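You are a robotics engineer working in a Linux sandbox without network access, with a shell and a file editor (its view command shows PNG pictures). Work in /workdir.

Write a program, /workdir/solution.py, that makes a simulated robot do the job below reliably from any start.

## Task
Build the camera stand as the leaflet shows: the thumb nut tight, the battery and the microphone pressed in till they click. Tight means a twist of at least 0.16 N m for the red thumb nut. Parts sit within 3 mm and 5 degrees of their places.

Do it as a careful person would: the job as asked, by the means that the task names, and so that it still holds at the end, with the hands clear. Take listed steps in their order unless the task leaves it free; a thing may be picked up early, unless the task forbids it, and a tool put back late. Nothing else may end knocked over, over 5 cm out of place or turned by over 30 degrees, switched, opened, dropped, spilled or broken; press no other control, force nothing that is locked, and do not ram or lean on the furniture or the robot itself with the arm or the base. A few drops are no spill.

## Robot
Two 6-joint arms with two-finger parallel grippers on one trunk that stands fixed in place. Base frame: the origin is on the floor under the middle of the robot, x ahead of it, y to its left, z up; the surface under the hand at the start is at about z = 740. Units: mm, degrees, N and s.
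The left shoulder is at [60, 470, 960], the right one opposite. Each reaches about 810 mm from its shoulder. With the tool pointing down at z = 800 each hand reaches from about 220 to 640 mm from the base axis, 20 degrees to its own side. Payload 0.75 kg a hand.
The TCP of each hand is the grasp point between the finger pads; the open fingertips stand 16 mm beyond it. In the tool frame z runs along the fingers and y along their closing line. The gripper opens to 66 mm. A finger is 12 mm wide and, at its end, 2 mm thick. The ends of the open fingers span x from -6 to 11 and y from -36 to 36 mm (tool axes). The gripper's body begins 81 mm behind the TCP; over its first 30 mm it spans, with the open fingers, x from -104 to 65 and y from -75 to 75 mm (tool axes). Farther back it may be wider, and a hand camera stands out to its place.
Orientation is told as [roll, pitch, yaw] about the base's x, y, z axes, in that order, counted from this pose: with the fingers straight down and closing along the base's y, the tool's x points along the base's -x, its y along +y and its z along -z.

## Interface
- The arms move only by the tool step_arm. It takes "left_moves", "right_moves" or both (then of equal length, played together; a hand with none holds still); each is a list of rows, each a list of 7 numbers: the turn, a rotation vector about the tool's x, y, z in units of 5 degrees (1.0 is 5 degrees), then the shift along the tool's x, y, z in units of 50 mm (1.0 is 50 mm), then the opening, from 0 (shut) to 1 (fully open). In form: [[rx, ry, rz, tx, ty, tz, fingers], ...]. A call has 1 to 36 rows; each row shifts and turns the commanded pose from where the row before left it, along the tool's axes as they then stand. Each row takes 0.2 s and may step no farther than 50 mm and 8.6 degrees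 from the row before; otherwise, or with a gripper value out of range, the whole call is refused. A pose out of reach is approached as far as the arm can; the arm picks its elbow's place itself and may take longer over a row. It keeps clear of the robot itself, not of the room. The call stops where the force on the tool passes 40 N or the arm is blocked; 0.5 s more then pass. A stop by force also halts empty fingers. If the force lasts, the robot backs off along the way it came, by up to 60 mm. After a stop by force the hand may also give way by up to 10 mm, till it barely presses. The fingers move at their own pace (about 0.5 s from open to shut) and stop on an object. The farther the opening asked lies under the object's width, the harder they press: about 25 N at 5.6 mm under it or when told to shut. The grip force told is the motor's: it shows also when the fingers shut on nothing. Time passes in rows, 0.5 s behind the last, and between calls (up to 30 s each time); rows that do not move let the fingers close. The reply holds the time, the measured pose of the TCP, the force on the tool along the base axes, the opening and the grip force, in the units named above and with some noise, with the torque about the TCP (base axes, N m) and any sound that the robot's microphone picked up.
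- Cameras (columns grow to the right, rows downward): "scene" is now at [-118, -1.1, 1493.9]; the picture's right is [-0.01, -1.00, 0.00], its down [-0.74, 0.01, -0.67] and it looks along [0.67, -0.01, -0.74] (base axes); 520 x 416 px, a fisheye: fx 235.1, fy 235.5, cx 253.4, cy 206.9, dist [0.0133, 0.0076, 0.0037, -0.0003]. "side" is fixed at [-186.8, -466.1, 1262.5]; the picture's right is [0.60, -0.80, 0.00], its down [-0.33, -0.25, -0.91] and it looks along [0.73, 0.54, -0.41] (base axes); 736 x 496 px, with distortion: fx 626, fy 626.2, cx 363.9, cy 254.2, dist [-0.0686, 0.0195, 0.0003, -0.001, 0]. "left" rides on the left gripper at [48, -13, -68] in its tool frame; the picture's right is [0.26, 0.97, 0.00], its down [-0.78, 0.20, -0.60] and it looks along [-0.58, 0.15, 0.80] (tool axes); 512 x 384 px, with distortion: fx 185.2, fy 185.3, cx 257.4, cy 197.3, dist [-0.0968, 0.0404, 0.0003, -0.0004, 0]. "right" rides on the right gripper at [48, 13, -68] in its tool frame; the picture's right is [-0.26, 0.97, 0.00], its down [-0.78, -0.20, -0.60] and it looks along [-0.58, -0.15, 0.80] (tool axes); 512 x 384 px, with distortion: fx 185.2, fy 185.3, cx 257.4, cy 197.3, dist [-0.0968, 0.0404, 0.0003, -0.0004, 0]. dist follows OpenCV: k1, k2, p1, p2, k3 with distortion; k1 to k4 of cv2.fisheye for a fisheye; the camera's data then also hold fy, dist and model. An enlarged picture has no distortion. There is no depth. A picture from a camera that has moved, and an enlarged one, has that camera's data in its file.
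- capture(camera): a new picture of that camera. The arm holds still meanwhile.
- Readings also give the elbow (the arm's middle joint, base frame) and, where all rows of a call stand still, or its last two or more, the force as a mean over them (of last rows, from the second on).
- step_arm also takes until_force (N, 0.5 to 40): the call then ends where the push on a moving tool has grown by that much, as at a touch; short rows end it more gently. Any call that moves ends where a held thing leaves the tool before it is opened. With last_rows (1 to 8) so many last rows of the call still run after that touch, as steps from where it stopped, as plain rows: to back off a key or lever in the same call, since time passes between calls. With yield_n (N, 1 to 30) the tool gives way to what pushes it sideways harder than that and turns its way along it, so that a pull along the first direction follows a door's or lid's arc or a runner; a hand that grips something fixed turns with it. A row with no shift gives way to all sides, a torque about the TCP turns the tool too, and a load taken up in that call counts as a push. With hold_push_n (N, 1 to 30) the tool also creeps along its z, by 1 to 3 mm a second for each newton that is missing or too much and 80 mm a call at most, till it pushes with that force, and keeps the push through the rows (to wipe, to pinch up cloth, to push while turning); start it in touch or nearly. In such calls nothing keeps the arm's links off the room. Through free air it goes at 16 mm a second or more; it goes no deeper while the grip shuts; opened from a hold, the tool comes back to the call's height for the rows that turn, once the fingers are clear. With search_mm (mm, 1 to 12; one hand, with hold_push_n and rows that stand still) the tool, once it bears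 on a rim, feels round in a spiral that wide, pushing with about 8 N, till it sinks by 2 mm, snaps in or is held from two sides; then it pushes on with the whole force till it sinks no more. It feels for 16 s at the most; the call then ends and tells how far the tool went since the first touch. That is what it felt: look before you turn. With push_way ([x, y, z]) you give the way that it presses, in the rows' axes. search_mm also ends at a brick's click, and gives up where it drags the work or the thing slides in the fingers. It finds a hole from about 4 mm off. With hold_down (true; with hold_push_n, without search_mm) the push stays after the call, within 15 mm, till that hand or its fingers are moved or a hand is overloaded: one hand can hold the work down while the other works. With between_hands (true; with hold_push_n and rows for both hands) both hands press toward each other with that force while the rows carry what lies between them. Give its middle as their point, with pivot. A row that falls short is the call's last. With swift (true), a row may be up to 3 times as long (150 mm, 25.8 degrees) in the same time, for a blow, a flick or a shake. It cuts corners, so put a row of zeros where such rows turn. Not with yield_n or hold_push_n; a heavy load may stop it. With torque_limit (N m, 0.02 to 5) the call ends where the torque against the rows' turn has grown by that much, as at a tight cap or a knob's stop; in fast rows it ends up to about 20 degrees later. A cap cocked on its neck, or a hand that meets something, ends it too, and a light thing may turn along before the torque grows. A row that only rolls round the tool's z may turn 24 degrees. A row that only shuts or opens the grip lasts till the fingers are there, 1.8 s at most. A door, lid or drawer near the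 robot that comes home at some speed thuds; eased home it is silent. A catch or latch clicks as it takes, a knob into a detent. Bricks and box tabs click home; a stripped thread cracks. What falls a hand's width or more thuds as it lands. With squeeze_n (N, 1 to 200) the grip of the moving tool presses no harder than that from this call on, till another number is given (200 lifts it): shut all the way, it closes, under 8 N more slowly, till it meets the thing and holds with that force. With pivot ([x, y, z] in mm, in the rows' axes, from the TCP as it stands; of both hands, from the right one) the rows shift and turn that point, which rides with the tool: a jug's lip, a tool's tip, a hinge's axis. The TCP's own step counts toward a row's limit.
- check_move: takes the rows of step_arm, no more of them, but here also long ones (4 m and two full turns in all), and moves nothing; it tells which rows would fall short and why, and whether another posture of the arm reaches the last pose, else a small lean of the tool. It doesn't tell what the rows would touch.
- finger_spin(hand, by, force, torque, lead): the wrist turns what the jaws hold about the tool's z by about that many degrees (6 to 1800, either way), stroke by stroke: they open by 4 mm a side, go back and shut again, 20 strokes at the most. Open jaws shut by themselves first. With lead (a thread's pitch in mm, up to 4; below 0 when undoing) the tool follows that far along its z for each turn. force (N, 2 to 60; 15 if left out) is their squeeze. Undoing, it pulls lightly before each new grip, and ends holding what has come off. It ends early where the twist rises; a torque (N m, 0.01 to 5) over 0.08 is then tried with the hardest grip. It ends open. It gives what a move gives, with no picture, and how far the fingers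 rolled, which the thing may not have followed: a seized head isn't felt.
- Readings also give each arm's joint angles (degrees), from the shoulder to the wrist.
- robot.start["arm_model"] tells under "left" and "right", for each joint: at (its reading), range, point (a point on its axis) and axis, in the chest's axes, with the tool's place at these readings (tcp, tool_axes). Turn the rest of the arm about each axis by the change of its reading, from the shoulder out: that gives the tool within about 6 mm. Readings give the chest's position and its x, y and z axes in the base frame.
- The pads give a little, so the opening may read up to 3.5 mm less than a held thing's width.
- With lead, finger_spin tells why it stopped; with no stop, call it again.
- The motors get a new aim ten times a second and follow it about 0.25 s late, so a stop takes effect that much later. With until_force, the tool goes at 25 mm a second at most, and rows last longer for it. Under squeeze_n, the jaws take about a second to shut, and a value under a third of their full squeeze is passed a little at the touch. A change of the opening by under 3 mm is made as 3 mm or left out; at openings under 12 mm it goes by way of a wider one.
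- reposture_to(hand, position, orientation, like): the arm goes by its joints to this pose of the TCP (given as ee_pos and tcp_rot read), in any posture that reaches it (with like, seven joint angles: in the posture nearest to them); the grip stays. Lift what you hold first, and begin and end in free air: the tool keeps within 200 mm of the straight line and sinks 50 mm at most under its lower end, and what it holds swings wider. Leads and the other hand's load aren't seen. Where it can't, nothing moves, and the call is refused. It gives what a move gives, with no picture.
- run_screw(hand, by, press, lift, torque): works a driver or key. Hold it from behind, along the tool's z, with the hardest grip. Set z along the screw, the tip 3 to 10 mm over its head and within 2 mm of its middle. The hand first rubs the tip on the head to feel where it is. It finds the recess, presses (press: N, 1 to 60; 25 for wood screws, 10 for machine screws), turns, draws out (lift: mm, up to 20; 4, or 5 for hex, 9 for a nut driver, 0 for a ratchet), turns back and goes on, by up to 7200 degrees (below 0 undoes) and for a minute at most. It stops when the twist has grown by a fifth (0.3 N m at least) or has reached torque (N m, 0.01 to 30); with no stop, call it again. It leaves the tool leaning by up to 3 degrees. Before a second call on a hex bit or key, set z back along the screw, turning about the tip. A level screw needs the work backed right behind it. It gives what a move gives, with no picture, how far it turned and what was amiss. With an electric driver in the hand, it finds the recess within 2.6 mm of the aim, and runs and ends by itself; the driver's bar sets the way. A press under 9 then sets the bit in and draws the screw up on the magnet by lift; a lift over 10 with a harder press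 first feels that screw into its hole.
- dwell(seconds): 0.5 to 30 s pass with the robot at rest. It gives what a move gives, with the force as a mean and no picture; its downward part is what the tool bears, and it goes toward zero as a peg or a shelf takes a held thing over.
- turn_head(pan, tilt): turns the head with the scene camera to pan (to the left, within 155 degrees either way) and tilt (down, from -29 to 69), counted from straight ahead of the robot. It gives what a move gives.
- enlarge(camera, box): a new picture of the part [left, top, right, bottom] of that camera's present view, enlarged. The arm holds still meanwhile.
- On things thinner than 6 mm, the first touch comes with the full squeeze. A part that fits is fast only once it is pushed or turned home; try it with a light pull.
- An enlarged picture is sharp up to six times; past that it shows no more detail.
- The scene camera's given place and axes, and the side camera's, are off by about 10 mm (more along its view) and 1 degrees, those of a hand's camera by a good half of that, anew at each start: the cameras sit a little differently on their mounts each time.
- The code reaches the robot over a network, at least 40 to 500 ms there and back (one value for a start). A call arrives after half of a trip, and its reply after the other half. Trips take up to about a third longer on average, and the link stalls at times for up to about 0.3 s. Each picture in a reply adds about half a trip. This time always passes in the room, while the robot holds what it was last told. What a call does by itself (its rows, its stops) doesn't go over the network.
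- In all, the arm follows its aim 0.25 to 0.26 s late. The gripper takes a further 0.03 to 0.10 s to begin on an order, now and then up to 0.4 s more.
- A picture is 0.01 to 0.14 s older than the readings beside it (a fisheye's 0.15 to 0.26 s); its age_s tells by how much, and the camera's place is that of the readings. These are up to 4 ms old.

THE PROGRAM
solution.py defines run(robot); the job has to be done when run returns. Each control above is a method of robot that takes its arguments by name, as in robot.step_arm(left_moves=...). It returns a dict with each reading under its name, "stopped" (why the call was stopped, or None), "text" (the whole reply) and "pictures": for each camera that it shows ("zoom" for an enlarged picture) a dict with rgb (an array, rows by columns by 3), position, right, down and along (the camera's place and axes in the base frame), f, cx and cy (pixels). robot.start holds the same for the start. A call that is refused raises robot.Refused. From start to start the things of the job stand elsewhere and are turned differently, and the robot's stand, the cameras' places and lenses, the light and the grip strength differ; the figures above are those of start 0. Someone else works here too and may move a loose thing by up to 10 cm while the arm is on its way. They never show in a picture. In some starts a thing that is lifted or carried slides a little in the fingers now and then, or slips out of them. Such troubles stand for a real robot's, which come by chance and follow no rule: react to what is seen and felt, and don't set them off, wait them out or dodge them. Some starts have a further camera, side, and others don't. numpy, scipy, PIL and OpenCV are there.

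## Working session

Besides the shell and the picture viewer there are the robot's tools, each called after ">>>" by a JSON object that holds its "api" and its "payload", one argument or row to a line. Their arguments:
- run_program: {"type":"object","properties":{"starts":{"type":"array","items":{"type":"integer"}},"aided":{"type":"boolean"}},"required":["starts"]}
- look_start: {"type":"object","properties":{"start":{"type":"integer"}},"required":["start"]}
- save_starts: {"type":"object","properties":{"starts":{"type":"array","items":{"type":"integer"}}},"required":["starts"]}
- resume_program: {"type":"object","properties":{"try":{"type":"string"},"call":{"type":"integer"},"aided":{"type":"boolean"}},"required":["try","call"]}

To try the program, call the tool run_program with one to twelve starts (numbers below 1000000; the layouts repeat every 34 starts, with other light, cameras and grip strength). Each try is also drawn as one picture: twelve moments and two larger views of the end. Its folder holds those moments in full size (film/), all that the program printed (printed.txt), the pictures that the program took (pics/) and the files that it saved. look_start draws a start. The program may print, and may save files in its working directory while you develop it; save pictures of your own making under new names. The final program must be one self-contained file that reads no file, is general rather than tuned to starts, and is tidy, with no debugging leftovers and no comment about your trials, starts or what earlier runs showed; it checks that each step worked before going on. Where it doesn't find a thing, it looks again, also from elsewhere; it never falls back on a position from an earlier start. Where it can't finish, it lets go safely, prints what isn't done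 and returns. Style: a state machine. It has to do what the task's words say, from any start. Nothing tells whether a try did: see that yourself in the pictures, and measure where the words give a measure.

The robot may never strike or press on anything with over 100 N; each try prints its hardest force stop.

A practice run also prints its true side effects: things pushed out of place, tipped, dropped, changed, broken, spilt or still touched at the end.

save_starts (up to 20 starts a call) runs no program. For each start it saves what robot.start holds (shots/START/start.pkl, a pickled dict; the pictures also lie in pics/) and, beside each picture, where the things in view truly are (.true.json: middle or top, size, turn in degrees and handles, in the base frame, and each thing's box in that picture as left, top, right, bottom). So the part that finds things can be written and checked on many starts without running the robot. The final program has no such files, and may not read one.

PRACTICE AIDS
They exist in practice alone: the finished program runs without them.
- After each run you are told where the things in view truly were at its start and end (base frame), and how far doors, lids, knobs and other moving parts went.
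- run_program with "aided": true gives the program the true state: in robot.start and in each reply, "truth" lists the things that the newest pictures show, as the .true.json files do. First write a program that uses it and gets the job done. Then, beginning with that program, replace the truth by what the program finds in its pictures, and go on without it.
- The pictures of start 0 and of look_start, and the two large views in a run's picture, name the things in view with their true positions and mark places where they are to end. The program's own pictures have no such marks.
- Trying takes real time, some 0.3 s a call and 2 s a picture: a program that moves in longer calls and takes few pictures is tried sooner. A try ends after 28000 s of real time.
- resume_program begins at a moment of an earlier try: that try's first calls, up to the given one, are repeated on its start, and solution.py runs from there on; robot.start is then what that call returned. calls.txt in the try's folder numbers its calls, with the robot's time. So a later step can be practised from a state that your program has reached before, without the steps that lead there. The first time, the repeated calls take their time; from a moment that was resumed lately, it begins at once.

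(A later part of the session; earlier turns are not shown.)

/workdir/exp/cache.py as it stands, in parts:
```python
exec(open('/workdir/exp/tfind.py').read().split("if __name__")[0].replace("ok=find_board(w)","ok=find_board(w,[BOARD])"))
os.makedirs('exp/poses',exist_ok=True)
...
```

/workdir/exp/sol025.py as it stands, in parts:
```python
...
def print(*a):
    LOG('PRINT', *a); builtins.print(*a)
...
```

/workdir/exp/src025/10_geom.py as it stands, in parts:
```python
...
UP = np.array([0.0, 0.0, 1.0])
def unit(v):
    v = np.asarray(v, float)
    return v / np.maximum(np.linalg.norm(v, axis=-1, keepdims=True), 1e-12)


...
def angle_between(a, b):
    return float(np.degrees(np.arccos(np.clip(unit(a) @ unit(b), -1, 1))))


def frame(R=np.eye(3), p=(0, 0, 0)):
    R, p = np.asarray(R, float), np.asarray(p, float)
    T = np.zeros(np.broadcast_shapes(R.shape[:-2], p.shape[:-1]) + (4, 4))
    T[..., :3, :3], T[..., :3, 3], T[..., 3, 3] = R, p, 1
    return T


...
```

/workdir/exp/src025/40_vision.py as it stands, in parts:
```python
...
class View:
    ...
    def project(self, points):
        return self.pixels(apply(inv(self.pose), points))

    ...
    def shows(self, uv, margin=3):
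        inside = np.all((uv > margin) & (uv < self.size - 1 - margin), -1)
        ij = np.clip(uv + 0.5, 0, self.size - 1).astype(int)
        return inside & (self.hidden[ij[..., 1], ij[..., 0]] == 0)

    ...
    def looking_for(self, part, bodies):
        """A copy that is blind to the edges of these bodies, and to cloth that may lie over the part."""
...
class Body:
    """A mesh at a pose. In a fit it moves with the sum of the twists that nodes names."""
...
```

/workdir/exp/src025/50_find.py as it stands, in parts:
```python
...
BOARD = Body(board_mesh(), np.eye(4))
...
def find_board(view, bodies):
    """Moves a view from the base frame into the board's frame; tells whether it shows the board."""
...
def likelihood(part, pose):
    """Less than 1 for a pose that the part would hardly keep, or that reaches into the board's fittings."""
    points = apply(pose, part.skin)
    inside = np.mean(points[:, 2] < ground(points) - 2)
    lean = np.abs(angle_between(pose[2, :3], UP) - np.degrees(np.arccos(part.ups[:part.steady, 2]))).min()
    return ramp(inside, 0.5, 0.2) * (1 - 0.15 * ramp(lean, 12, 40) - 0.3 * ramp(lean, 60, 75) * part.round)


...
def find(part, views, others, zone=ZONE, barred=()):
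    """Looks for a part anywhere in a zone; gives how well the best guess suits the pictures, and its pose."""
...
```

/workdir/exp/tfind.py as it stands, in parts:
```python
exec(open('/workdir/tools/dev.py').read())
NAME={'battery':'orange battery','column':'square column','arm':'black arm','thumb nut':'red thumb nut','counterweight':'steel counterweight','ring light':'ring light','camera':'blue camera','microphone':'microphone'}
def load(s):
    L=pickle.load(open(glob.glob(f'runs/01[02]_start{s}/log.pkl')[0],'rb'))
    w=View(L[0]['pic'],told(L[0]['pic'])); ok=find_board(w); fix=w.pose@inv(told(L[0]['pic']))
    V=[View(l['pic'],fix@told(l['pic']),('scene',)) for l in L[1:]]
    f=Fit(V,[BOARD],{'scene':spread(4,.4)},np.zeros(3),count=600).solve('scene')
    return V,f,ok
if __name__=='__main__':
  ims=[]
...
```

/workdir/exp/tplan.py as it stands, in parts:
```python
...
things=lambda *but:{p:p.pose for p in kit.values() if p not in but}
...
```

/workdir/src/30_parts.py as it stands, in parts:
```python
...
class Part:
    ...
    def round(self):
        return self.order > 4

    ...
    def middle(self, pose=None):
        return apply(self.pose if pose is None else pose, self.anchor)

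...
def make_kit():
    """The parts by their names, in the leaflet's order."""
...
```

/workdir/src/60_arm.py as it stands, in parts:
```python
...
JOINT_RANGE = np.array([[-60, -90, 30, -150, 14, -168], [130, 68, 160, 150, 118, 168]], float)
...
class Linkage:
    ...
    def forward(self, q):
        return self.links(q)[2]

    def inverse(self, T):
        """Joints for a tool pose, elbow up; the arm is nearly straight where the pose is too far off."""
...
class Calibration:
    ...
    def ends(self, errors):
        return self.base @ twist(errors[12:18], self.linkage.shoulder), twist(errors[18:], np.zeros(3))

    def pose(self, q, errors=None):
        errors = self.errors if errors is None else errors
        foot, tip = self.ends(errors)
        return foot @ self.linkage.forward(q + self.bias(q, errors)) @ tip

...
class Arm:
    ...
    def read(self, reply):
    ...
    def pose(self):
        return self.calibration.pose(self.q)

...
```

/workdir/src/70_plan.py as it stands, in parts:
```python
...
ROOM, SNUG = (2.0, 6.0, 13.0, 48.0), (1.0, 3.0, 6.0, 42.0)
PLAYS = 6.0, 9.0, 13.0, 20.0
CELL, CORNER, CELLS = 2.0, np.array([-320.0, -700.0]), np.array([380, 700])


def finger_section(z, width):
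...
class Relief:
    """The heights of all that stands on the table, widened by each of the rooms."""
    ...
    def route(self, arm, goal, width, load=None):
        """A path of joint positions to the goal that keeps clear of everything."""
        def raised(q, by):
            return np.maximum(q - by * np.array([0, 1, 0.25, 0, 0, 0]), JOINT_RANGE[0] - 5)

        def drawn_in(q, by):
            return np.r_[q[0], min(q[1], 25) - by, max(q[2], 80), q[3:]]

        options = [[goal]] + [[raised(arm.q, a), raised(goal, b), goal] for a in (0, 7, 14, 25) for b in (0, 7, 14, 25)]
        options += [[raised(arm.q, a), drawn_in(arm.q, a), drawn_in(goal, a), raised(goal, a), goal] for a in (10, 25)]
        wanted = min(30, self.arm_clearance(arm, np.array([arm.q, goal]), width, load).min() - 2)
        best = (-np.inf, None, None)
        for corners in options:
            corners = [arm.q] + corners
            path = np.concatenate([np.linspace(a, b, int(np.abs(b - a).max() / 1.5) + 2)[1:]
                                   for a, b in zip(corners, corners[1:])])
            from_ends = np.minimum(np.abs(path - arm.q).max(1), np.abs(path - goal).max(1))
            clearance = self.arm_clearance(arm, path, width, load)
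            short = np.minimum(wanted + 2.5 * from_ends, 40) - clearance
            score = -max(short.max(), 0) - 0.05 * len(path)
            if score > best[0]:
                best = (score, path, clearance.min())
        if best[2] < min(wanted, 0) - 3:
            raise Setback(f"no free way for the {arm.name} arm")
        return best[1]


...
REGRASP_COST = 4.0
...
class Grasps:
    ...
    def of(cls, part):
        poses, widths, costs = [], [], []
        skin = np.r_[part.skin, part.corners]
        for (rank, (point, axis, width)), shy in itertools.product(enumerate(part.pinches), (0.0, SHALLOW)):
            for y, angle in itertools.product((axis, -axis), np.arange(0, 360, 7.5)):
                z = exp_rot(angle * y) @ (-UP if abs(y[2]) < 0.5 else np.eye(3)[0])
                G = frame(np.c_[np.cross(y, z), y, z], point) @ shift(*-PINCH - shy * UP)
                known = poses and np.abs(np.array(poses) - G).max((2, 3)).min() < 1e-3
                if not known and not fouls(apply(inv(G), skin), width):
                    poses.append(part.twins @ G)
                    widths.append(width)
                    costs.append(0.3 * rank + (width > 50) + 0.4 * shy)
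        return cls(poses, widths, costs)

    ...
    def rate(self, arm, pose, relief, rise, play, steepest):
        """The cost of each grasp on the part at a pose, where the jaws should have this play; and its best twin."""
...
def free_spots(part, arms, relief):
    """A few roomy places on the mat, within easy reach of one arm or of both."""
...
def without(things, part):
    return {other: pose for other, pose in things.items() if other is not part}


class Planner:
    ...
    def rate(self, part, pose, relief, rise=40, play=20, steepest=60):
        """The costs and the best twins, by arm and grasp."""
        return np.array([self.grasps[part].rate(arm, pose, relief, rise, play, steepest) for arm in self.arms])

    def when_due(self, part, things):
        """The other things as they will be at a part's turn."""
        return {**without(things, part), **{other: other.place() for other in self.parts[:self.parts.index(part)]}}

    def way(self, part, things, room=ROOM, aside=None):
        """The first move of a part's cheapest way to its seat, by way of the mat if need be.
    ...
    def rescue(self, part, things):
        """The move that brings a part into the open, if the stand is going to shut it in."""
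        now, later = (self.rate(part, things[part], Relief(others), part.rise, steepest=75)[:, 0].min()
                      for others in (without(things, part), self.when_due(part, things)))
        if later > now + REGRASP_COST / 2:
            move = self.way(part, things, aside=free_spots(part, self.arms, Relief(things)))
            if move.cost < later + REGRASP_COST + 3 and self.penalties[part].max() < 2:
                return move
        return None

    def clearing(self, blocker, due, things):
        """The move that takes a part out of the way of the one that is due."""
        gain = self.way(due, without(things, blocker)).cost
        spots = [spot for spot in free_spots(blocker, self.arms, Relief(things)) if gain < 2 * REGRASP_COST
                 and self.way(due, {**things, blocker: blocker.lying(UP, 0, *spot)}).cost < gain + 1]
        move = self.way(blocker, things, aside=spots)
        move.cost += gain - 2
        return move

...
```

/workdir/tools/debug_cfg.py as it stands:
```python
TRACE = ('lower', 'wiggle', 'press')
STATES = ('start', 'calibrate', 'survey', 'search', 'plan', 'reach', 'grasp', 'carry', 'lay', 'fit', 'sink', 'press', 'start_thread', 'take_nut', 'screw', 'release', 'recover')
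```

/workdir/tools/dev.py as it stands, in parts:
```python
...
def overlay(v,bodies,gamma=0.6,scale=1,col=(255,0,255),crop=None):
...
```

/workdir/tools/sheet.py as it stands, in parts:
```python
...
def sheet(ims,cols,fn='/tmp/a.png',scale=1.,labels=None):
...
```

```bash
cd /workdir && python3 - <<'E'
p='/workdir/src/70_plan.py'; s=open(p).read()
a=s.index("        def raised(q, by):"); b=s.index("        wanted = min(30,")
s=s[:a]+'''        def detours(q):
            T = arm.linkage.forward(q)
            inward = unit((arm.linkage.shoulder - T[:3, 3]) * [1, 1, 0])
            moved = frame(p=DETOURS @ np.array([inward, UP])) @ T
            return [q, *np.clip(arm.linkage.inverse(moved), JOINT_RANGE[0] - 5, JOINT_RANGE[1] + 2)]

'''+s[b:]
s=s.replace('''        for corners in options:
            corners = [arm.q] + corners
''','''        for vias in itertools.product(detours(arm.q), detours(goal)):
            corners = [arm.q, *vias, goal]
''')
s=s.replace("PLAYS = 6.0, 9.0, 13.0, 20.0\n","PLAYS = 6.0, 9.0, 13.0, 20.0\n# How far a way may lead in toward the shoulder, and up, near its ends.\nDETOURS = np.array([(0, 50), (0, 110), (0, 200), (70, 40), (70, 130), (150, 80), (150, 200)], float)\n")
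s=s.replace("np.arange(0, 360, 7.5)","np.arange(0, 360, 5.0)")
a=s.index("        now, later = (self.rate(part, things[part]"); b=s.index("    def clearing(")
s=s[:a]+'''        for room in (ROOM, SNUG):
            now, later = (self.rate(part, things[part], Relief(others, room), part.rise, steepest=75)[:, 0].min()
                          for others in (without(things, part), self.when_due(part, things)))
            if later < min(now + REGRASP_COST / 2, np.inf) or self.penalties[part].max() > 2:
                break
            move = self.way(part, things, room, aside=free_spots(part, self.arms, Relief(things)))
            if move.cost < later + REGRASP_COST + 3:
                return move
        return None

'''+s[b:]
open(p,'w').write(s)
E
export OMP_NUM_THREADS=1 OPENBLAS_NUM_THREADS=1; time (python3 exp/tplan.py 0 1 2 7 10 11 15 17 > /tmp/p1.txt 2>&1 & python3 exp/tplan.py 19 20 21 23 26 33 12 > /tmp/p2.txt 2>&1; wait); cat /tmp/p1.txt /tmp/p2.txt; grep "fit#" runs/025_start1/log.txt | tail -4 | cut -c1-300
```

```text
0 MICR35~35w16q64c9 batL4>5 colL25>25 armL30>30 thuR35~35q68c10 thuL25>25 couR4~5 couL20>20 rinR15>15 camR30>30 micR45>45 45s
1 CAML35~35q63 batL4>0 colL5>5 armL9>10 thuR6~5 thuL10>10 couR5~5 couL10>10 rinR35>35 camL35>35 micR23>65 31s
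2 batL3>0 colL15>15 armL16>15 thuR36>35 couR3~20 couL5>5 rinR6>5 camR34>20w60 micR43~5w60q68c12 micR45>45 27s
7 COLL5~5 batL27>25w56 colL25>25 armL30>30 thuR36>40 couR2~5 couL20>20 rinR15>15 camR45>45 micR23>70w16c6 31s
10 batL4>0 colL5>5 armL5>5 thuL9>10 couR12~15 couL0>0 rinR20>20 camR19>20 micR47>45 16s
11 batL9>0 colL0>0 armL0>0 thuR35~35q65 thuL0>0 couR20~20 couL15>15 rinR30>30 camR40>50w60c4 micR25>75 18s
15 batL0>0 colL15>15 armL15>15 thuL15>15 couR0~0 couL25>25 rinR25>25 camR45>45 micR40>50 18s
17 batL6>5 colL15>15 armL15>15 thuR18~25 thuL15>15 couL19>20 rinR26>25 camR44>45 micR15~15w16 micR45>45 23s
19 CAMR25~25w60 batL10>10w56q66 colL25>25 armL25>25 thuL25>25 couR35>35 rinR0>0 camR5>5 micR45>45 32s
20 batL46>30w56q67c4 colL0>0 armL1>0 thuR3~5 thuL5>5 couL39>40q68 rinR45>45 camL20>20 micR20>80c5 26s
21 CAMR25~25 batL55>55c4 colL25>25 armL25>25 thuR25>25 couR35>35 rinR0>0 camR5>5 micR40>50q64 29s
23 MICL40~45q67c14s COLL0~0 batL36>35w56q64 colL15>15 armL22>20 thuR49>50c6 couR0~0 couL25>25 rinR27>30 camR40>40 micL45>45 36s
26 COLL0~0 batL5>0 colL0>0 armL0>0 thuR9~10 thuL0>0 couL3>0 rinR35>35 camR49>50 micR38>50 22s
33 batL5>5 colL15>15 armL25>25 thuR20~20 thuL25>25 couL15>15 rinR45>45 camR25~25c9 camL45>45w60 micR35>55 27s
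12 batL16>15 colL0>0 armL0>0 thuR2~0 thuL0>0 couR1~0 couL0>0 rinR30>30 camR45>45 micR46>75w16q67c9 29s
1249.0 1133   fit#139 hand[-0.9 -0.4  0.6 -0.3 -0.1 -0.1] brd 0.55/1467
1268.3 1147   fit#141 hand[ 1.4 -1.1 -1.   0.4  0.1 -0.2] scene[-0.5  0.1  0.5 -0.   0.   0.1] foot[-0.7 -0.3 -0.  -0.   0.  -0.2] battery[-0.7  0.1 -0.   0.  -0.3  0.1] column[-0.7  1.1  1.1 -0.4  0.1 -0.4] arm[-0.8  0.5  1.6 -0.6  0.1 -0.4] counterweight[ 0.2 -0.1  0.1 -0.   0.2 -0. ] grip[ 1.2  0
1274.7 1154   fit#142 hand[-0.4 -0.1  0.4 -0.  -0.2 -0. ] scene[-0.4 -0.1  0.5 -0.   0.   0. ] foot[-0.1 -0.3 -0.   0.   0.  -0.1] battery[-0.5 -0.  -0.1  0.1 -0.3  0.1] column[-1.3  0.8  1.  -0.3 -0.  -0.6] arm[-1.4  0.3  2.9 -1.3 -0.9 -0.6] counterweight[ 0.2  0.1  0.7 -0.2  0.3 -0. ] grip[ 0.7 -0
1306.2 1184   fit#143 hand[ 0.6 -0.2 -0.1  0.   0.   0. ] scene[-0.6 -0.4  0.4 -0.1  0.   0. ] foot[-0.2 -0.7 -0.   0.   0.  -0.1] battery[ 0.5 -0.2 -0.1  0.1 -0.2  0.3] column[-0.6 -0.6 -0.1  0.2  0.  -0.3] arm[-1.   0.1  0.5  0.   0.5 -0.5] thumb nut[-0.   0.1 -0.6  0.2 -0.   0. ] counterweight[ 0
real	3m32.264s
user	6m52.372s
sys	0m2.828s
```

```bash
cd /workdir && cat > /tmp/t.py <<'E'
exec(open('/workdir/exp/tfind.py').read().split("if __name__")[0].replace("ok=find_board(w)","ok=find_board(w,[BOARD])"))
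_w=weigh
def weigh(part,pose,*a):
    r=_w(part,pose,*a); print('    ',part.middle(pose).round(),'t%.0f'%angle_between(pose[:3,2],UP),'->',part.middle(r[1]).round(),'t%.0f'%angle_between(r[1][:3,2],UP),'%.2f'%r[0],'lik %.2f'%likelihood(part,r[1])); return r
ims=[]
for s,n in ((0,'thumb nut'),(5,'ring light'),(1,'camera')):
    V,f,ok=load(s); kit=make_kit(); p=kit[n]; others=[BOARD,Body(kit['foot'].mesh,np.eye(4),fitted=False)]
    q,T=find(p,[v.looking_for(p,others) for v in V],others); print(s,n,q,p.middle(T))
    for v in V:
        u=v.project(p.middle(T)).astype(int)
        if v.shows(u): im=np.pad(overlay(v,[Body(p.mesh,T)],gamma=.8,scale=3),((200,200),(200,200),(0,0))); ims.append(im[3*u[1]:3*u[1]+400,3*u[0]:3*u[0]+400])
sheet(ims,4)
E
python3 /tmp/t.py; grep -E "find thumb" runs/025_start0/log.txt | head -2
```

```text
     [ 177. -195.    9.] t0 -> [ 175. -196.   10.] t40 0.48 lik 0.85
     [ 173. -195.   15.] t90 -> [ 171. -195.   16.] t55 0.59 lik 0.85
     [ 173. -195.   15.] t90 -> [ 172. -195.   15.] t121 0.52 lik 0.55
     [ 173. -195.   15.] t90 -> [ 171. -195.   16.] t55 0.60 lik 0.85
     [ 173. -195.   15.] t90 -> [ 171. -195.   14.] t91 0.49 lik 0.55
     [ 173. -195.   15.] t90 -> [ 171. -194.   15.] t105 0.43 lik 0.55
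0 thumb nut 0.5083134058534599 [ 172.63 -195.52   14.16]
     [ 174. -299.   14.] t0 -> [ 172. -299.   15.] t6 0.80 lik 1.00
     [ 150. -280.   23.] t0 -> [ 150. -296.   28.] t2 0.57 lik 1.00
     [ 150. -317.   23.] t0 -> [ 153. -297.   25.] t2 0.56 lik 1.00
5 ring light 0.8010398295091316 [ 165.72 -298.16   21.09]
     [129.  51.  37.] t0 -> [129.  52.  37.] t0 0.50 lik 1.00
     [129.  51.  30.] t90 -> [132.  54.  32.] t96 0.21 lik 1.00
     [156.  56.  15.] t180 -> [154.  58.  15.] t174 0.27 lik 0.85
     [161.  40.  29.] t36 -> [155.  55.  27.] t43 0.27 lik 0.85
     [145.  61.  38.] t36 -> [146.  59.  39.] t42 0.15 lik 0.85
     [140.  51.  34.] t54 -> [138.  53.  35.] t57 0.29 lik 0.89
     [135.  51.  30.] t90 -> [134.  54.  32.] t83 0.22 lik 1.00
     [135.  51.  34.] t54 -> [134.  53.  33.] t18 0.34 lik 0.97
     [145.  72.  38.] t36 -> [147.  64.  39.] t41 0.14 lik 0.85
     [113.  45.  38.] t36 -> [110.  45.  34.] t38 0.21 lik 0.86
     [113.  56.  39.] t90 -> [115.  59.  39.] t77 0.20 lik 1.00
     [156.  67.  15.] t180 -> [155.  70.  16.] t173 0.20 lik 0.85
1 camera 0.4971603854354189 [128.82  51.78  37.02]
  93.0   98   find thumb nut 0.51 [ 180.3 -196.5    9. ] t55.7 y-4
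```

View /tmp/a.png

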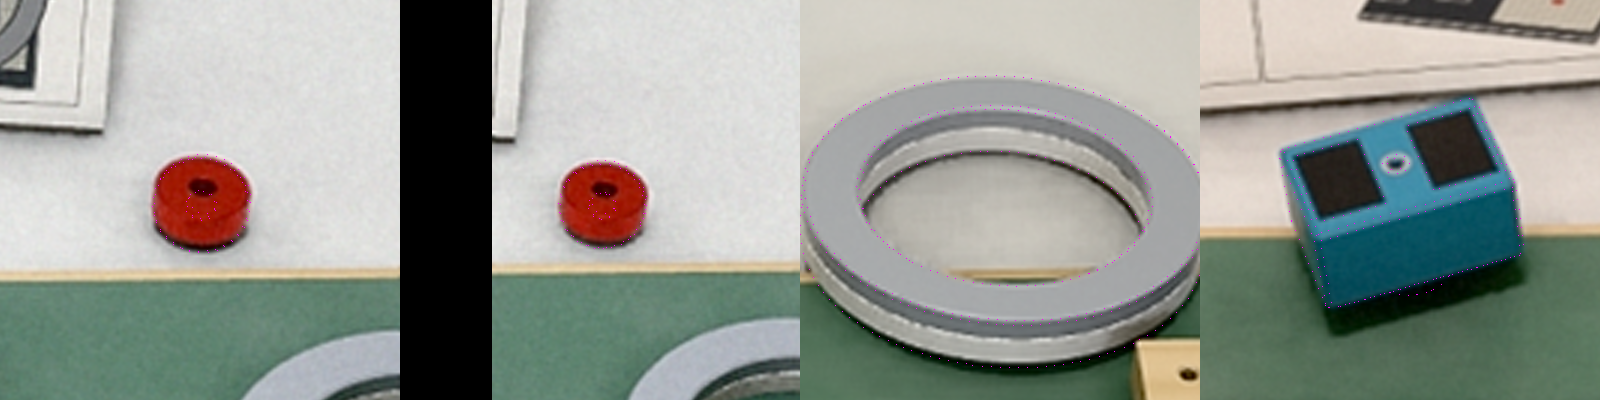

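```bash
cd /workdir && ls && wc -l src/*.py tools/*.py && cat build.sh && cat src/80_job.py
```

```text
build.sh
exp
pics
runs
shots
solution.py
src
start0
tools
    15 src/00_head.py
   119 src/10_geom.py
   123 src/20_mesh.py
   185 src/30_parts.py
   326 src/40_vision.py
   166 src/50_find.py
   338 src/60_arm.py
   380 src/70_plan.py
   567 src/80_job.py
    41 tools/ba.py
   153 tools/debug.py
     2 tools/debug_cfg.py
    33 tools/dev.py
    14 tools/gm.py
     9 tools/gm2.py
    52 tools/pm.py
    11 tools/sheet.py
    14 tools/truth.py
  2548 total
#!/bin/bash
# usage: build.sh -> final;   build.sh dev [STOP_AT] [MAX_TRIES] [state.pkl to resume from] [extra.py] -> with the development wrapper
cd /workdir
cat src/*.py > solution.py
if [ "$1" = dev ]; then
cat $5 /dev/null >> solution.py
cat >> solution.py <<X
STOP_AT = "$2"; MAX_TRIES = ${3:-99}; RESUME = "$( [ -n "$4" ] && base64 -w0 $4)"
$(cat tools/debug_cfg.py)
X
cat tools/debug.py >> solution.py
fi
python3 -c "exec(open('solution.py').read())" && rm -f log.txt && wc -l solution.py
# ---------------------------------------------------------------- the job

PARKED = np.array([-45.0, -26, 115, 0, 88, 0])
TRIES, SETBACKS = 12, 60
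CERTAIN = 0.42
EASIEST_FIRST = "column", "ring light", "arm", "camera", "battery", "thumb nut", "microphone", "counterweight"
HOVER = 3.5
# The nut: its pitch, the length of its thread and the last stretch of it (degrees), and the twist that it gets.
PITCH, THREAD, CAREFUL_FROM, TIGHT = 1.25, 2160.0, 150.0, 0.25
ROLL_STIFFNESS = np.radians(STIFFNESS[5])
# Where, beside the measured seat, a part is tried again when it does not go in.
HOPS = [(0, 0)] * 3 + [r * rot_z(a)[:2, 0] for r, n in ((1.4, 4), (2.6, 7)) for a in np.arange(n) * 360 / n]
# Places that a hand looks at when the head camera does not find a part.
LOOKOUTS = [(40, -450), (40, 450), (130, 330), (130, -330), (130, 120), (130, -120), (-130, -400), (-130, 400),
            (-150, -130), (-150, 130), (-20, -250), (-20, 250)]


class Job:
    """The state machine. Each state is a method that does one step and names the next."""

    def __init__(self, robot):
        self.rig = Rig(robot)
        self.arms = self.rig.arms
        self.kit = {part.name: part for part in make_kit()}
        self.grasps = {name: Grasps.of(part) for name, part in self.kit.items()}
        self.penalties = {name: np.zeros((2, len(grasps.poses))) for name, grasps in self.grasps.items()}
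        self.barred = {name: [] for name in self.kit}
        self.tries = dict.fromkeys(self.kit, 0)
        self.foot = self.kit["foot"]
        self.foot.pose, self.foot.seated = self.foot.seat, True
        self.part = self.move = self.grip = None
        self.setbacks, self.to_turn, self.room = 0, THREAD, ROOM

    def run(self):
        state = self.start
        while state:
            try:
                state = state()
            except Setback as setback:
                print(f"Setback: {setback}.")
                self.setbacks += 1
                state = self.recover if self.setbacks < SETBACKS else None
        for part in self.kit.values():
            if not part.seated:
                print(f"Not done: the {part.name} is not fitted.")

    # ------------------------------------------------------------ what is where

    def chain(self, name):
        """The names of the parts that carry this one, from the foot up, and its own."""
        return self.chain(self.kit[name].base) + (name,) if name else ()

    def seat(self, part, bodies=None):
        """A part's pose in the finished stand: as built so far, or as these bodies were seen."""
        base = self.kit[part.base]
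        return (bodies[base] if bodies else base).pose @ part.seat

    def placed(self, *but):
        return [part for part in self.kit.values() if part.pose is not None and part not in but]

    def relief(self, *but):
        return Relief({part: part.pose for part in self.placed(*but)}, self.room)

    def bodies(self, *but):
        """The board and the parts; in a fit, those of the stand move within their play."""
        bodies = {part: Body(part.mesh, part.pose, self.chain(part.name) if part.seated else (), part.seated)
                  for part in self.placed(*but)}
        return {None: BOARD, **bodies}

    def play(self, centre):
        return {part.name: carried(part.play, part.pose, centre) for part in self.placed() if part.seated}

    def hand_views(self, arm, points):
        """The whole picture of a hand's camera and one of these points enlarged, without the fingers."""
        views = [self.rig.hand_view(arm), self.rig.hand_view(arm, apply(inv(arm.pose), points))]
        for view in views:
            view.cover(fingers_mesh(arm.width), np.eye(4), view.f / 70)
            view.pose = arm.pose @ view.pose
        return views

    def views_at_stand(self, arm, pose):
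        """What the hand's camera and the head's show of the part at a pose, and of what it goes on."""
        focus = np.r_[apply(pose, self.part.corners), cube(pose[:3, 3] - 10 * UP, 22)]
        scene = self.rig.scene_view(np.r_[focus, cube(pose[:3, 3], 45)])
        scene.cover(gripper_mesh(arm.width), arm.pose, scene.f / 300)
        return self.hand_views(arm, focus) + [scene]

    def locate(self, arm, views, bodies, centre, priors=None, searched=()):
        """Fits the bodies to the views, and corrects the arm's calibration by what is fixed among them."""
        H, doubt = arm.calibration.forecast(arm.q, centre)
        priors = {"hand": doubt, "scene": spread(0.5, 0.1), **self.play(centre), **(priors or {})}
        fit = Fit(views, list(bodies.values()), priors, centre).solve("hand", *searched)
        if fit.matched(BOARD)[0] > 0.3 or fit.matched()[0] > 0.4:
            arm.calibration.learn(H, doubt, *fit.found("hand"))
        return fit

    def look_at_held(self):
        """Measures how the part sits in the jaws; gives the pose that it is to take."""
        arm, part, final = self.move.arm, self.part, self.move.final
        pose = arm.pose @ self.grip
        views = self.views_at_stand(arm, pose) if final else self.hand_views(arm, apply(pose, part.corners))
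        slid = twist_between(inv(self.move.grasp), self.grip, PINCH) * [1, 0, 1, 0, 1, 0]
        guess, best = twist(slid, PINCH) @ inv(self.move.grasp), (0.0, None, None)
        for mm, degrees in ((2.5, 4), (7, 15)):
            bodies = self.bodies(part)
            held = bodies[part] = Body(part.mesh, arm.pose @ guess, ("hand", "grip"))
            doubt = spread((mm, 0.8, mm), (part.sway, degrees, 0.8))
            priors = {"grip": carried(doubt, arm.pose @ shift(*PINCH), pose[:3, 3])}
            fit = self.locate(arm, views, bodies, pose[:3, 3], priors, ("grip",) + self.chain(part.base)[1:] * final)
            if fit.matched(held)[0] > best[0]:
                best = fit.matched(held)[0], inv(arm.pose) @ held.pose, self.seat(part, bodies)
            if best[0] > 0.5:
                break
        if best[0] < 0.25:
            raise Setback(f"the {part.name} is not seen in the jaws")
        self.grip = best[1]
        return part.nearest_twin(best[2], self.move.target) if final else self.move.target

    def look_closely(self, arm, doubt):
        """Measures the part with a hand's camera; tells whether it is about where it was taken to be."""
        part, bodies = self.part, self.bodies(self.part)
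        views = self.hand_views(arm, cube(part.middle(), min(part.radius, 70) + 10))
        self.locate(arm, views, bodies, part.middle())
        others = scenery(bodies)
        views = [view.looking_for(part, others) for view in views]
        score, pose = weigh(part, part.pose, views, others, doubt)
        flat = laid_flat(part, pose if score > 0.3 else part.pose, views[0].pose[:3, 3])
        if flat is not None:
            H, hand = arm.calibration.forecast(arm.q, part.middle(flat))
            body = Body(part.mesh, flat, ("part",))
            priors = {"hand": hand, "part": spread((3, 3, 0.3), (0.4, 0.4, 5))}
            fit = Fit(views, [body] + others, priors, part.middle(flat)).solve("part")
            flat_score = weigh(part, body.pose, views, others, spread(0.1, 0.1))[0]
            if flat_score > max(0.3, 0.85 * score):
                arm.calibration.learn(H, hand, *fit.found("hand"))
                score, pose = flat_score, body.pose
        if score > 0.3:
            part.pose = part.nearest_twin(pose, part.pose)
        return score > 0.3 or colour_match(part, part.pose, views, others)[1] < 0.3

    def look_at_seat(self, arm):
        """Measures the part where it was let go on the stand; gives its pose relative to its seat."""
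        part, bodies = self.part, self.bodies()
        views = self.views_at_stand(arm, part.pose)
        self.locate(arm, views, bodies, part.pose[:3, 3], searched=self.chain(part.base)[1:])
        seat = part.nearest_twin(self.seat(part, bodies), part.pose)
        del bodies[part]
        guesses = seat, part.pose, seat @ shift(z=(inv(seat) @ part.pose)[2, 3])
        score, pose = max((weigh(part, pose, views, scenery(bodies), spread(1.5, 1.5)) for pose in guesses),
                          key=lambda result: result[0])
        if score < 0.25:
            raise Setback(f"the {part.name} is not seen in its place")
        part.pose = part.nearest_twin(pose, part.pose)
        return inv(seat) @ part.nearest_twin(pose, seat)

    # ------------------------------------------------------------ ways of moving

    def travel(self, arm, goal, relief):
        """Takes an arm, with what it holds, to these joint positions."""
        load = None if self.grip is None else apply(self.grip, np.r_[self.part.dabs, self.part.corners[::3]])
        arm.regain_aim()
        arm.follow(relief.route(arm, goal, arm.width, load))

    def park(self, arm):
        if not arm.parked:
            self.travel(arm, PARKED, self.relief())
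            arm.parked = True

    def make_way_for(self, arm):
        self.park(self.arms[1 - self.arms.index(arm)])

    def holding(self):
        return self.grip is not None and self.move.width - 5 < self.move.arm.width < self.move.width + 2.5

    def check_hold(self):
        if not self.holding():
            raise Setback(f"the jaws do not hold the {self.part.name}")

    def let_go(self, arm, play=10.0):
        """Opens the jaws and draws them back."""
        arm.ease()
        arm.grip(max(arm.width, self.move.width) + play)
        self.grip = None
        arm.line(arm.pose @ shift(z=-BACK_OFF))

    def height(self, target):
        """How far the held part is above a pose."""
        return (inv(target) @ self.move.arm.pose @ self.grip)[2, 3]

    def tool_for(self, target, height):
        return target @ shift(z=height) @ inv(self.grip)

    def bring(self, target, height, slack=1.0):
        """Brings the held part to a height above a pose."""
        self.move.arm.move(self.tool_for(target, height), self.grip[:3, 3], slack)

    def lower(self, target, touch):
        """Lowers the held part till it is held up; till the first touch it is steered toward the target."""
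        arm, tip = self.move.arm, self.grip[:3, 3]
        aim, height, lag = arm.rest, self.height(target), 0.0
        while lag < 6 and height > -3:
            down, lead = arm.downward(tip)
            pace = 1.5 if abs(height - touch) < 5 else 2.5
            aim = aim + pace * down
            if height > touch + 0.7:
                aim += 0.6 * arm.steer(arm.error(self.tool_for(target, height), tip), tip)
            arm.command([aim + lead] * 2)
            height, before = self.height(target), height
            lag = max(0.0, lag + pace - 0.2 - (before - height))
        return height

    def wiggle(self, target, force):
        """Rubs and twists the held part a little with the wrist, while pressing on it."""
        arm, tip = self.move.arm, self.grip[:3, 3]
        down, lead = arm.downward(tip)
        aim = arm.at_ease(arm.q) + 2 * down + lead + arm.strain(-force * UP, tip)
        aim += arm.steer(arm.error(self.tool_for(target, self.height(target)), tip), tip)
        rubs = [arm.steer([1.5 * np.cos(a), 1.5 * np.sin(a), 0, 0, 0, 2.5 * np.sin(a / 2)], tip)
                for a in np.arange(1, 13) * np.pi / 3]
        arm.command([aim + rub for rub in rubs] + [aim] * 2)
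        return self.height(target)

    def stroke(self, grasp, push, most=340):
        """Turns the nut clockwise as far as the arm can; gives the joints' path, and whether the nut is tight.

        The twist is the torque's rise over what it was at the same point of earlier strokes."""
        arm, part, begin = self.move.arm, self.part, self.part.pose

        def turned_by(angle):
            return begin @ frame(rot_z(-angle), np.multiply.outer(-angle / 360 * PITCH, UP))

        angles = np.arange(0.0, most, STROKE_STEP)
        free = can_turn(arm, turned_by(angles) @ grasp, self.relief(part))
        angles = angles[:3 + np.argmin(np.r_[free[3:], False])]
        path = arm.joints(turned_by(angles) @ grasp)
        lead = np.clip(np.gradient(path, axis=0) / 0.15, -1, 1) * arm.drag(path)
        aims = arm.at_ease(path) + lead + arm.strain(-push * UP, PINCH, path)
        earlier, angle, rise = np.array(self.move.torques).reshape(-1, 2), 0.0, 0.0
        while angle < angles[-1] and rise < TIGHT:
            careful = self.to_turn < CAREFUL_FROM or rise > 0.15
            step = np.clip((TIGHT + 0.05 - rise) / ROLL_STIFFNESS, 0.7, 2.0) if careful else 30.0
            step = min(step, angles[-1] - angle)
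            ticks = angle + step * np.minimum(np.arange(1, step / STROKE_STEP + 2) * STROKE_STEP / step, 1)
            arm.command(np.array([np.interp(ticks, angles, joint) for joint in aims.T]).T)
            angle, self.to_turn = angle + step, self.to_turn - step
            part.pose = turned_by(angle)
            alike = earlier[np.abs(earlier[:, 0] - angle) < 31]
            usual = np.average(alike[:, 1], weights=32 - np.abs(alike[:, 0] - angle)) if len(alike) else 0.08
            rise = arm.torque[2] - usual
            if rise < 0.15:
                self.move.torques.append((angle, arm.torque[2]))
        return path, rise >= TIGHT

    # ------------------------------------------------------------ states: getting to know the table

    def start(self):
        """Clears the head camera's view and finds the board."""
        for arm in self.arms:
            arm.regain_aim()
            arm.follow(np.linspace(arm.q, PARKED, 30), speed=35)
            arm.parked = True
        self.rig.face_table()
        for half in (160, 200, 130):
            picture = self.rig.enlarged("scene", np.array([[260 - half, 208], [260 + half, 208]]))
            view = View(picture, camera_pose(picture))
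            if find_board(view, list(self.bodies().values())):
                self.rig.base = view.pose @ inv(camera_pose(picture))
                self.table_views(spread(4, 0.4))
                for arm in self.arms:
                    arm.calibration.base = self.rig.base
                self.kit["column"].pose = shift(*COLUMN_HOLDER, MAT)
                return self.calibrate
        print("The board was not found.")
        return None

    def table_views(self, doubt):
        """Three enlarged views that cover the table; they also correct the head camera's pose."""
        views = [self.rig.scene_view(cube((10, y, 15), (250, 190, 15))) for y in (330, 0, -330)]
        priors = {"scene": doubt, **self.play(np.zeros(3))}
        bodies = self.bodies()
        fit = Fit(views, list(bodies.values()), priors, np.zeros(3), count=600).solve("scene")
        self.rig.base = fit.motion("scene") @ self.rig.base
        return views, bodies

    def follow_foot(self, views, bodies):
        """Brings the stand's pose up to date if its foot has been shifted on the mat."""
        foot = self.foot
        others = scenery({part: body for part, body in bodies.items() if part not in (None, foot)})
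        score, pose = weigh(foot, bodies[foot].pose, views, others, foot.play)
        if score < 0.55:
            better, found = find(foot, views, [], zone=(-110, 110, -130, 130))
            if better > score + 0.1:
                pose = found
        distance, angle = gap(foot.pose, pose)
        if distance > 1.5 or angle > 0.6:
            foot.pose = frame(rot_z(log_rot(pose[:3, :3])[2]), pose[:3, 3] * [1, 1, 0])
            for part in self.placed(foot):
                if part.seated or part.threaded:
                    part.pose = bodies[part].pose = part.nearest_twin(self.seat(part), part.pose)
            bodies[foot].pose = foot.pose

    def calibrate(self):
        """Each hand looks at its fingertips and at the board from a few poses."""
        relief = self.relief()
        for arm in self.arms:
            arm.opening = 44.0
            shoulder = apply(self.rig.base, arm.linkage.shoulder)
            looks, tips = [], []
            for x, y, tilt, roll in ((-60, 230, 10, 0), (-50, 130, 30, 50), (-40, 130, 30, -50)):
                spot = np.array([x, -y * arm.side, 170.0])
                way = np.degrees(np.arctan2(*(spot - shoulder)[1::-1]))
                R = rot_z(way) @ rot_y(-tilt) @ np.diag([-1.0, 1, -1]) @ rot_z(roll)
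                self.travel(arm, np.clip(arm.joints(frame(R, spot)), *JOINT_RANGE), relief)
                looks.append((arm.q, self.rig.hand_view(arm)))
                tips.append(self.rig.hand_view(arm, cube((3, 0, 2), (20, 45, 20))))
            fit = Fit(tips, [Body(fingertips_mesh(arm.width), np.eye(4))], {"hand": spread(4.5, 0.4)},
                      arm.camera[:3, 3]).solve("hand").solve("hand")
            arm.mount_error = fit.motion("hand")
            for q, view in looks:
                view.pose = arm.mount_error @ view.pose
                view.cover(fingers_mesh(arm.width), np.eye(4), 3)
                view.pose = arm.calibration.pose(q) @ view.pose
                H, doubt = arm.calibration.forecast(q, view.pose[:3, 3])
                fit = Fit([view], [BOARD, Body(self.foot.mesh, self.foot.pose)], {"hand": doubt}, view.pose[:3, 3],
                          count=500).solve("hand").solve("hand")
                if fit.matched()[0] > 0.35:
                    arm.calibration.learn(H, doubt, *fit.found("hand"))
                arm.calibration.moved(60)
            self.park(arm)
        return self.survey

    def survey(self):
        """With both hands out of the way, checks what is built and finds what is not."""
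        for arm in self.arms:
            self.park(arm)
        self.move = None
        views, bodies = self.table_views(spread(0.5, 0.1))
        self.follow_foot(views, bodies)
        for part in (self.kit[name] for name in EASIEST_FIRST):
            others = scenery({**self.bodies(part), **{p: bodies[p] for p in self.placed(part) if p.seated}})
            seen = [view.looking_for(part, others) for view in views]
            score = 0.0
            if part.pose is not None:
                pose = bodies[part].pose
                score = weigh(part, pose, seen, others, spread(2, 3))[0]
                if score > CERTAIN - 0.05 or colour_match(part, pose, seen, others)[1] < 0.5:
                    continue
            better, pose = find(part, seen, others, barred=self.barred[part.name])
            if not (part.seated or part.threaded):
                part.pose = pose if better > CERTAIN else None
            elif better > max(CERTAIN + 0.1, score + 0.25) and np.linalg.norm(part.middle(pose) - part.middle()) > 8:
                print(f"The {part.name} has come off.")
                part.pose, part.threaded = pose, False
                for other in self.kit.values():
                    other.seated &= part.name not in self.chain(other.name)
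        self.part = next((part for part in self.kit.values() if not part.seated), None)
        if self.part is None or self.tries[self.part.name] >= TRIES:
            return None
        self.tries[self.part.name] += 1
        return self.take_nut if self.part.threaded else self.search if self.part.pose is None else self.plan

    def search(self):
        """Looks for the next part with the hands' cameras, from other sides than the head does."""
        part, relief = self.part, self.relief()
        for turn, (x, y) in itertools.product((0, 50, -50), LOOKOUTS):
            arm = self.arms[0 if y > 0 else 1]
            q = lookout(arm, np.array([x, y, 15.0]), turn, relief)
            if q is None:
                continue
            self.make_way_for(arm)
            arm.opening = FULL_OPENING
            self.travel(arm, q, relief)
            views, bodies = self.hand_views(arm, cube((x, y, 15), (90, 90, 15))), self.bodies(part)
            self.locate(arm, views, bodies, np.array([x, y, 15.0]))
            others = scenery(bodies)
            score, pose = find(part, [views[1].looking_for(part, others)], others, barred=self.barred[part.name])
            if score > CERTAIN:
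                part.pose = pose
                return self.plan
        self.barred[part.name].clear()
        self.tries[part.name] += TRIES // 2
        raise Setback(f"the {part.name} is not to be seen")

    # ------------------------------------------------------------ states: moving a part

    def plan(self):
        part = self.part
        self.move = plan_move(part, self.grasps[part.name], self.seat(part), self.arms, self.relief(part),
                              self.penalties[part.name])
        self.make_way_for(self.move.arm)
        return self.reach

    def reach(self):
        """Goes to just before the part, and closes in on it by looking from close by."""
        arm, part, planned = self.move.arm, self.part, self.part.pose
        arm.opening = min(self.move.width + 20, FULL_OPENING)
        self.travel(arm, arm.joints(part.pose @ self.move.grasp @ shift(z=-BACK_OFF)), self.relief())
        for back, doubt in ((25, spread(5, 6)), (0, spread(1.5, 2))):
            if not self.look_closely(arm, doubt):
                self.barred[part.name].append(part.middle())
                part.pose = None
                raise Setback(f"the {part.name} is not where it was")
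            distance, angle = gap(planned @ self.move.grasp, part.pose @ self.move.grasp)
            if distance > 20 or angle > 15:
                raise Setback(f"the {part.name} lies otherwise than it seemed")
            arm.move(part.pose @ self.move.grasp @ shift(z=-back), slack=4 if back else 1.5)
        return self.grasp

    def grasp(self):
        arm, part = self.move.arm, self.part
        arm.grip(0)
        self.grip, part.pose = inv(self.move.grasp), None
        self.barred[part.name].clear()
        self.check_hold()
        arm.line(shift(z=part.rise) @ arm.pose)
        self.check_hold()
        return self.carry

    def carry(self):
        arm, part = self.move.arm, self.part
        above = part.travel + 25 if self.move.final else 40
        self.travel(arm, arm.joints(self.tool_for(self.move.target, above)), self.relief())
        self.check_hold()
        self.move.target = self.look_at_held()
        tool = self.tool_for(self.move.target, 0)
        if self.relief().clearance(tool[None], *gripper_points(round(arm.width)))[0] < -3 \
                or discomfort(arm.joints(tool)) > 1e3 and discomfort(arm.joints(self.move.target @ self.move.grasp)) < 1:
            raise Setback(f"the {part.name} has slid too far in the jaws")
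        return self.fit if self.move.final else self.lay

    def lay(self):
        """Sets the part down on the mat, to take it anew."""
        target = self.move.target
        self.bring(target, 5, slack=3)
        self.lower(target, 0)
        self.part.pose = target
        self.let_go(self.move.arm, 20)
        return self.survey

    def fit(self):
        """Lines the part up over its seat and lowers it in; where it stands on the rim it hops aside."""
        part = self.part
        self.bring(self.move.target, part.travel + 14, slack=3)
        self.rig.clicked = False
        for number, hop in enumerate(HOPS):
            self.bring(shift(*hop) @ self.move.target, part.travel + HOVER, slack=2)
            self.check_hold()
            if number < 3 or number % 4 == 3:
                self.move.target = self.look_at_held()
            target = shift(*hop) @ self.move.target
            self.bring(target, part.travel + HOVER - 0.5)
            height = self.lower(target, part.travel)
            if height > part.travel - part.entry:
                height = self.wiggle(target, 2)
            if height < part.travel - part.entry:
                self.move.target = target
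                return {"click": self.press, "thread": self.start_thread}.get(part.fastening, self.sink)
        raise Setback(f"the {part.name} does not go in")

    def sink(self):
        """Works a part that has entered its seat all the way down."""
        target = self.move.target
        for force in (3, 4, 6, 8):
            if self.height(target) > 1.5 and self.lower(target, np.inf) > 1.5:
                self.wiggle(target, force)
        return self.release

    def press(self):
        """Presses ever harder till the part clicks."""
        arm, tip = self.move.arm, self.grip[:3, 3]
        down, lead = arm.downward(tip)
        aim = arm.at_ease(arm.q) + 3 * down + lead
        for force in range(4, 42, 3):
            arm.command([aim + arm.strain(-force * UP, tip)] * 3)
            if self.rig.clicked:
                arm.command([arm.rest] * 2)
                return self.release
            if np.linalg.norm(arm.force) > 35 or self.height(self.move.target) < -6:
                break
        arm.ease()
        raise Setback(f"the {self.part.name} does not click")

    def start_thread(self):
        """Gives the nut its first stroke under a light push, and lets it stand on the thread."""
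        part, arm = self.part, self.move.arm
        part.pose = self.move.target @ shift(z=self.height(self.move.target))
        self.to_turn = THREAD
        self.stroke(inv(self.grip), push=2.0, most=95)
        part.threaded = self.height(self.move.target) < part.travel - 1
        if not part.threaded:
            raise Setback(f"the {part.name} does not take the thread")
        self.let_go(arm, STROKE_OPENING - self.move.width)
        return self.take_nut

    def take_nut(self):
        """Goes to the threaded nut with the grasp that makes the longest strokes."""
        part = self.part
        part.pose = shift(*part.pose[:3, 3])
        self.move = plan_strokes(part, self.grasps[part.name], self.arms, self.relief(part), self.penalties[part.name])
        arm, part.pose = self.move.arm, self.move.target
        self.make_way_for(arm)
        arm.opening = STROKE_OPENING + 6
        self.travel(arm, arm.joints(part.pose @ self.move.grasp @ shift(z=-BACK_OFF)), self.relief())
        arm.line(part.pose @ self.move.grasp @ shift(z=-20))
        return self.screw

    def screw(self):
        """Looks how far the nut has come, and gives it about a turn more, stroke by stroke."""
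        part, move, arm = self.part, self.move, self.move.arm
        offset = self.look_at_seat(arm)[:3, 3]
        if np.hypot(*offset[:2]) > 4 or offset[2] > part.travel + 2:
            raise Setback(f"the {part.name} is not on its thread")
        self.to_turn = np.clip(self.to_turn, *((offset[2] + np.array([-1.5, 1.0])) * 360 / PITCH))
        move.looks += 1
        if move.looks > 14:
            raise Setback(f"the {part.name} does not get tight")
        begin, enough = frame(move.target[:3, :3], part.pose[:3, 3]), self.to_turn - 360
        while self.to_turn > enough:
            part.pose = begin
            arm.move(begin @ move.grasp, slack=2.5)
            arm.grip(0)
            if arm.width < move.width - 5:
                raise Setback(f"the jaws have missed the {part.name}")
            path, tight = self.stroke(move.grasp, push=5.0)
            if tight:
                return self.release
            arm.ease()
            arm.grip(STROKE_OPENING)
            arm.follow(path[::-1], speed=40)
            begin = frame(begin[:3, :3], part.pose[:3, 3])
        return self.screw

    def release(self):
        """Lets go of the part and checks that it is in its place."""
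        arm, part = self.move.arm, self.part
        if self.grip is not None:
            part.pose = arm.pose @ self.grip
        self.let_go(arm)
        distance, angle = gap(shift(*part.anchor), self.look_at_seat(arm) @ shift(*part.anchor))
        if distance > 3 or angle > 4:
            raise Setback(f"the {part.name} does not sit right")
        part.pose, part.seated = part.nearest_twin(self.seat(part), part.pose), True
        return self.survey

    def recover(self):
        """Puts down what is held, or draws the empty hand back, and starts afresh."""
        move, part = self.move, self.part
        if move is None:
            return self.survey
        arm = move.arm
        move.failures += 1
        self.penalties[part.name][self.arms.index(arm)] += 0.7 * self.grasps[part.name].like(move.grasp)
        if self.holding() and not part.threaded and move.failures < 3:
            arm.ease()
            arm.line(shift(z=part.rise) @ arm.pose)
            self.move = plan_lay(part, inv(self.grip), move.width, arm, self.relief())
            self.move.failures = move.failures
            return self.carry
        if self.holding() and not part.threaded:
            self.lower(shift(z=-400) @ arm.pose @ self.grip, np.inf)
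        if not arm.parked and move.failures < 5:
            self.let_go(arm, 20)
        return self.survey


def run(robot):
    Job(robot).run()
```

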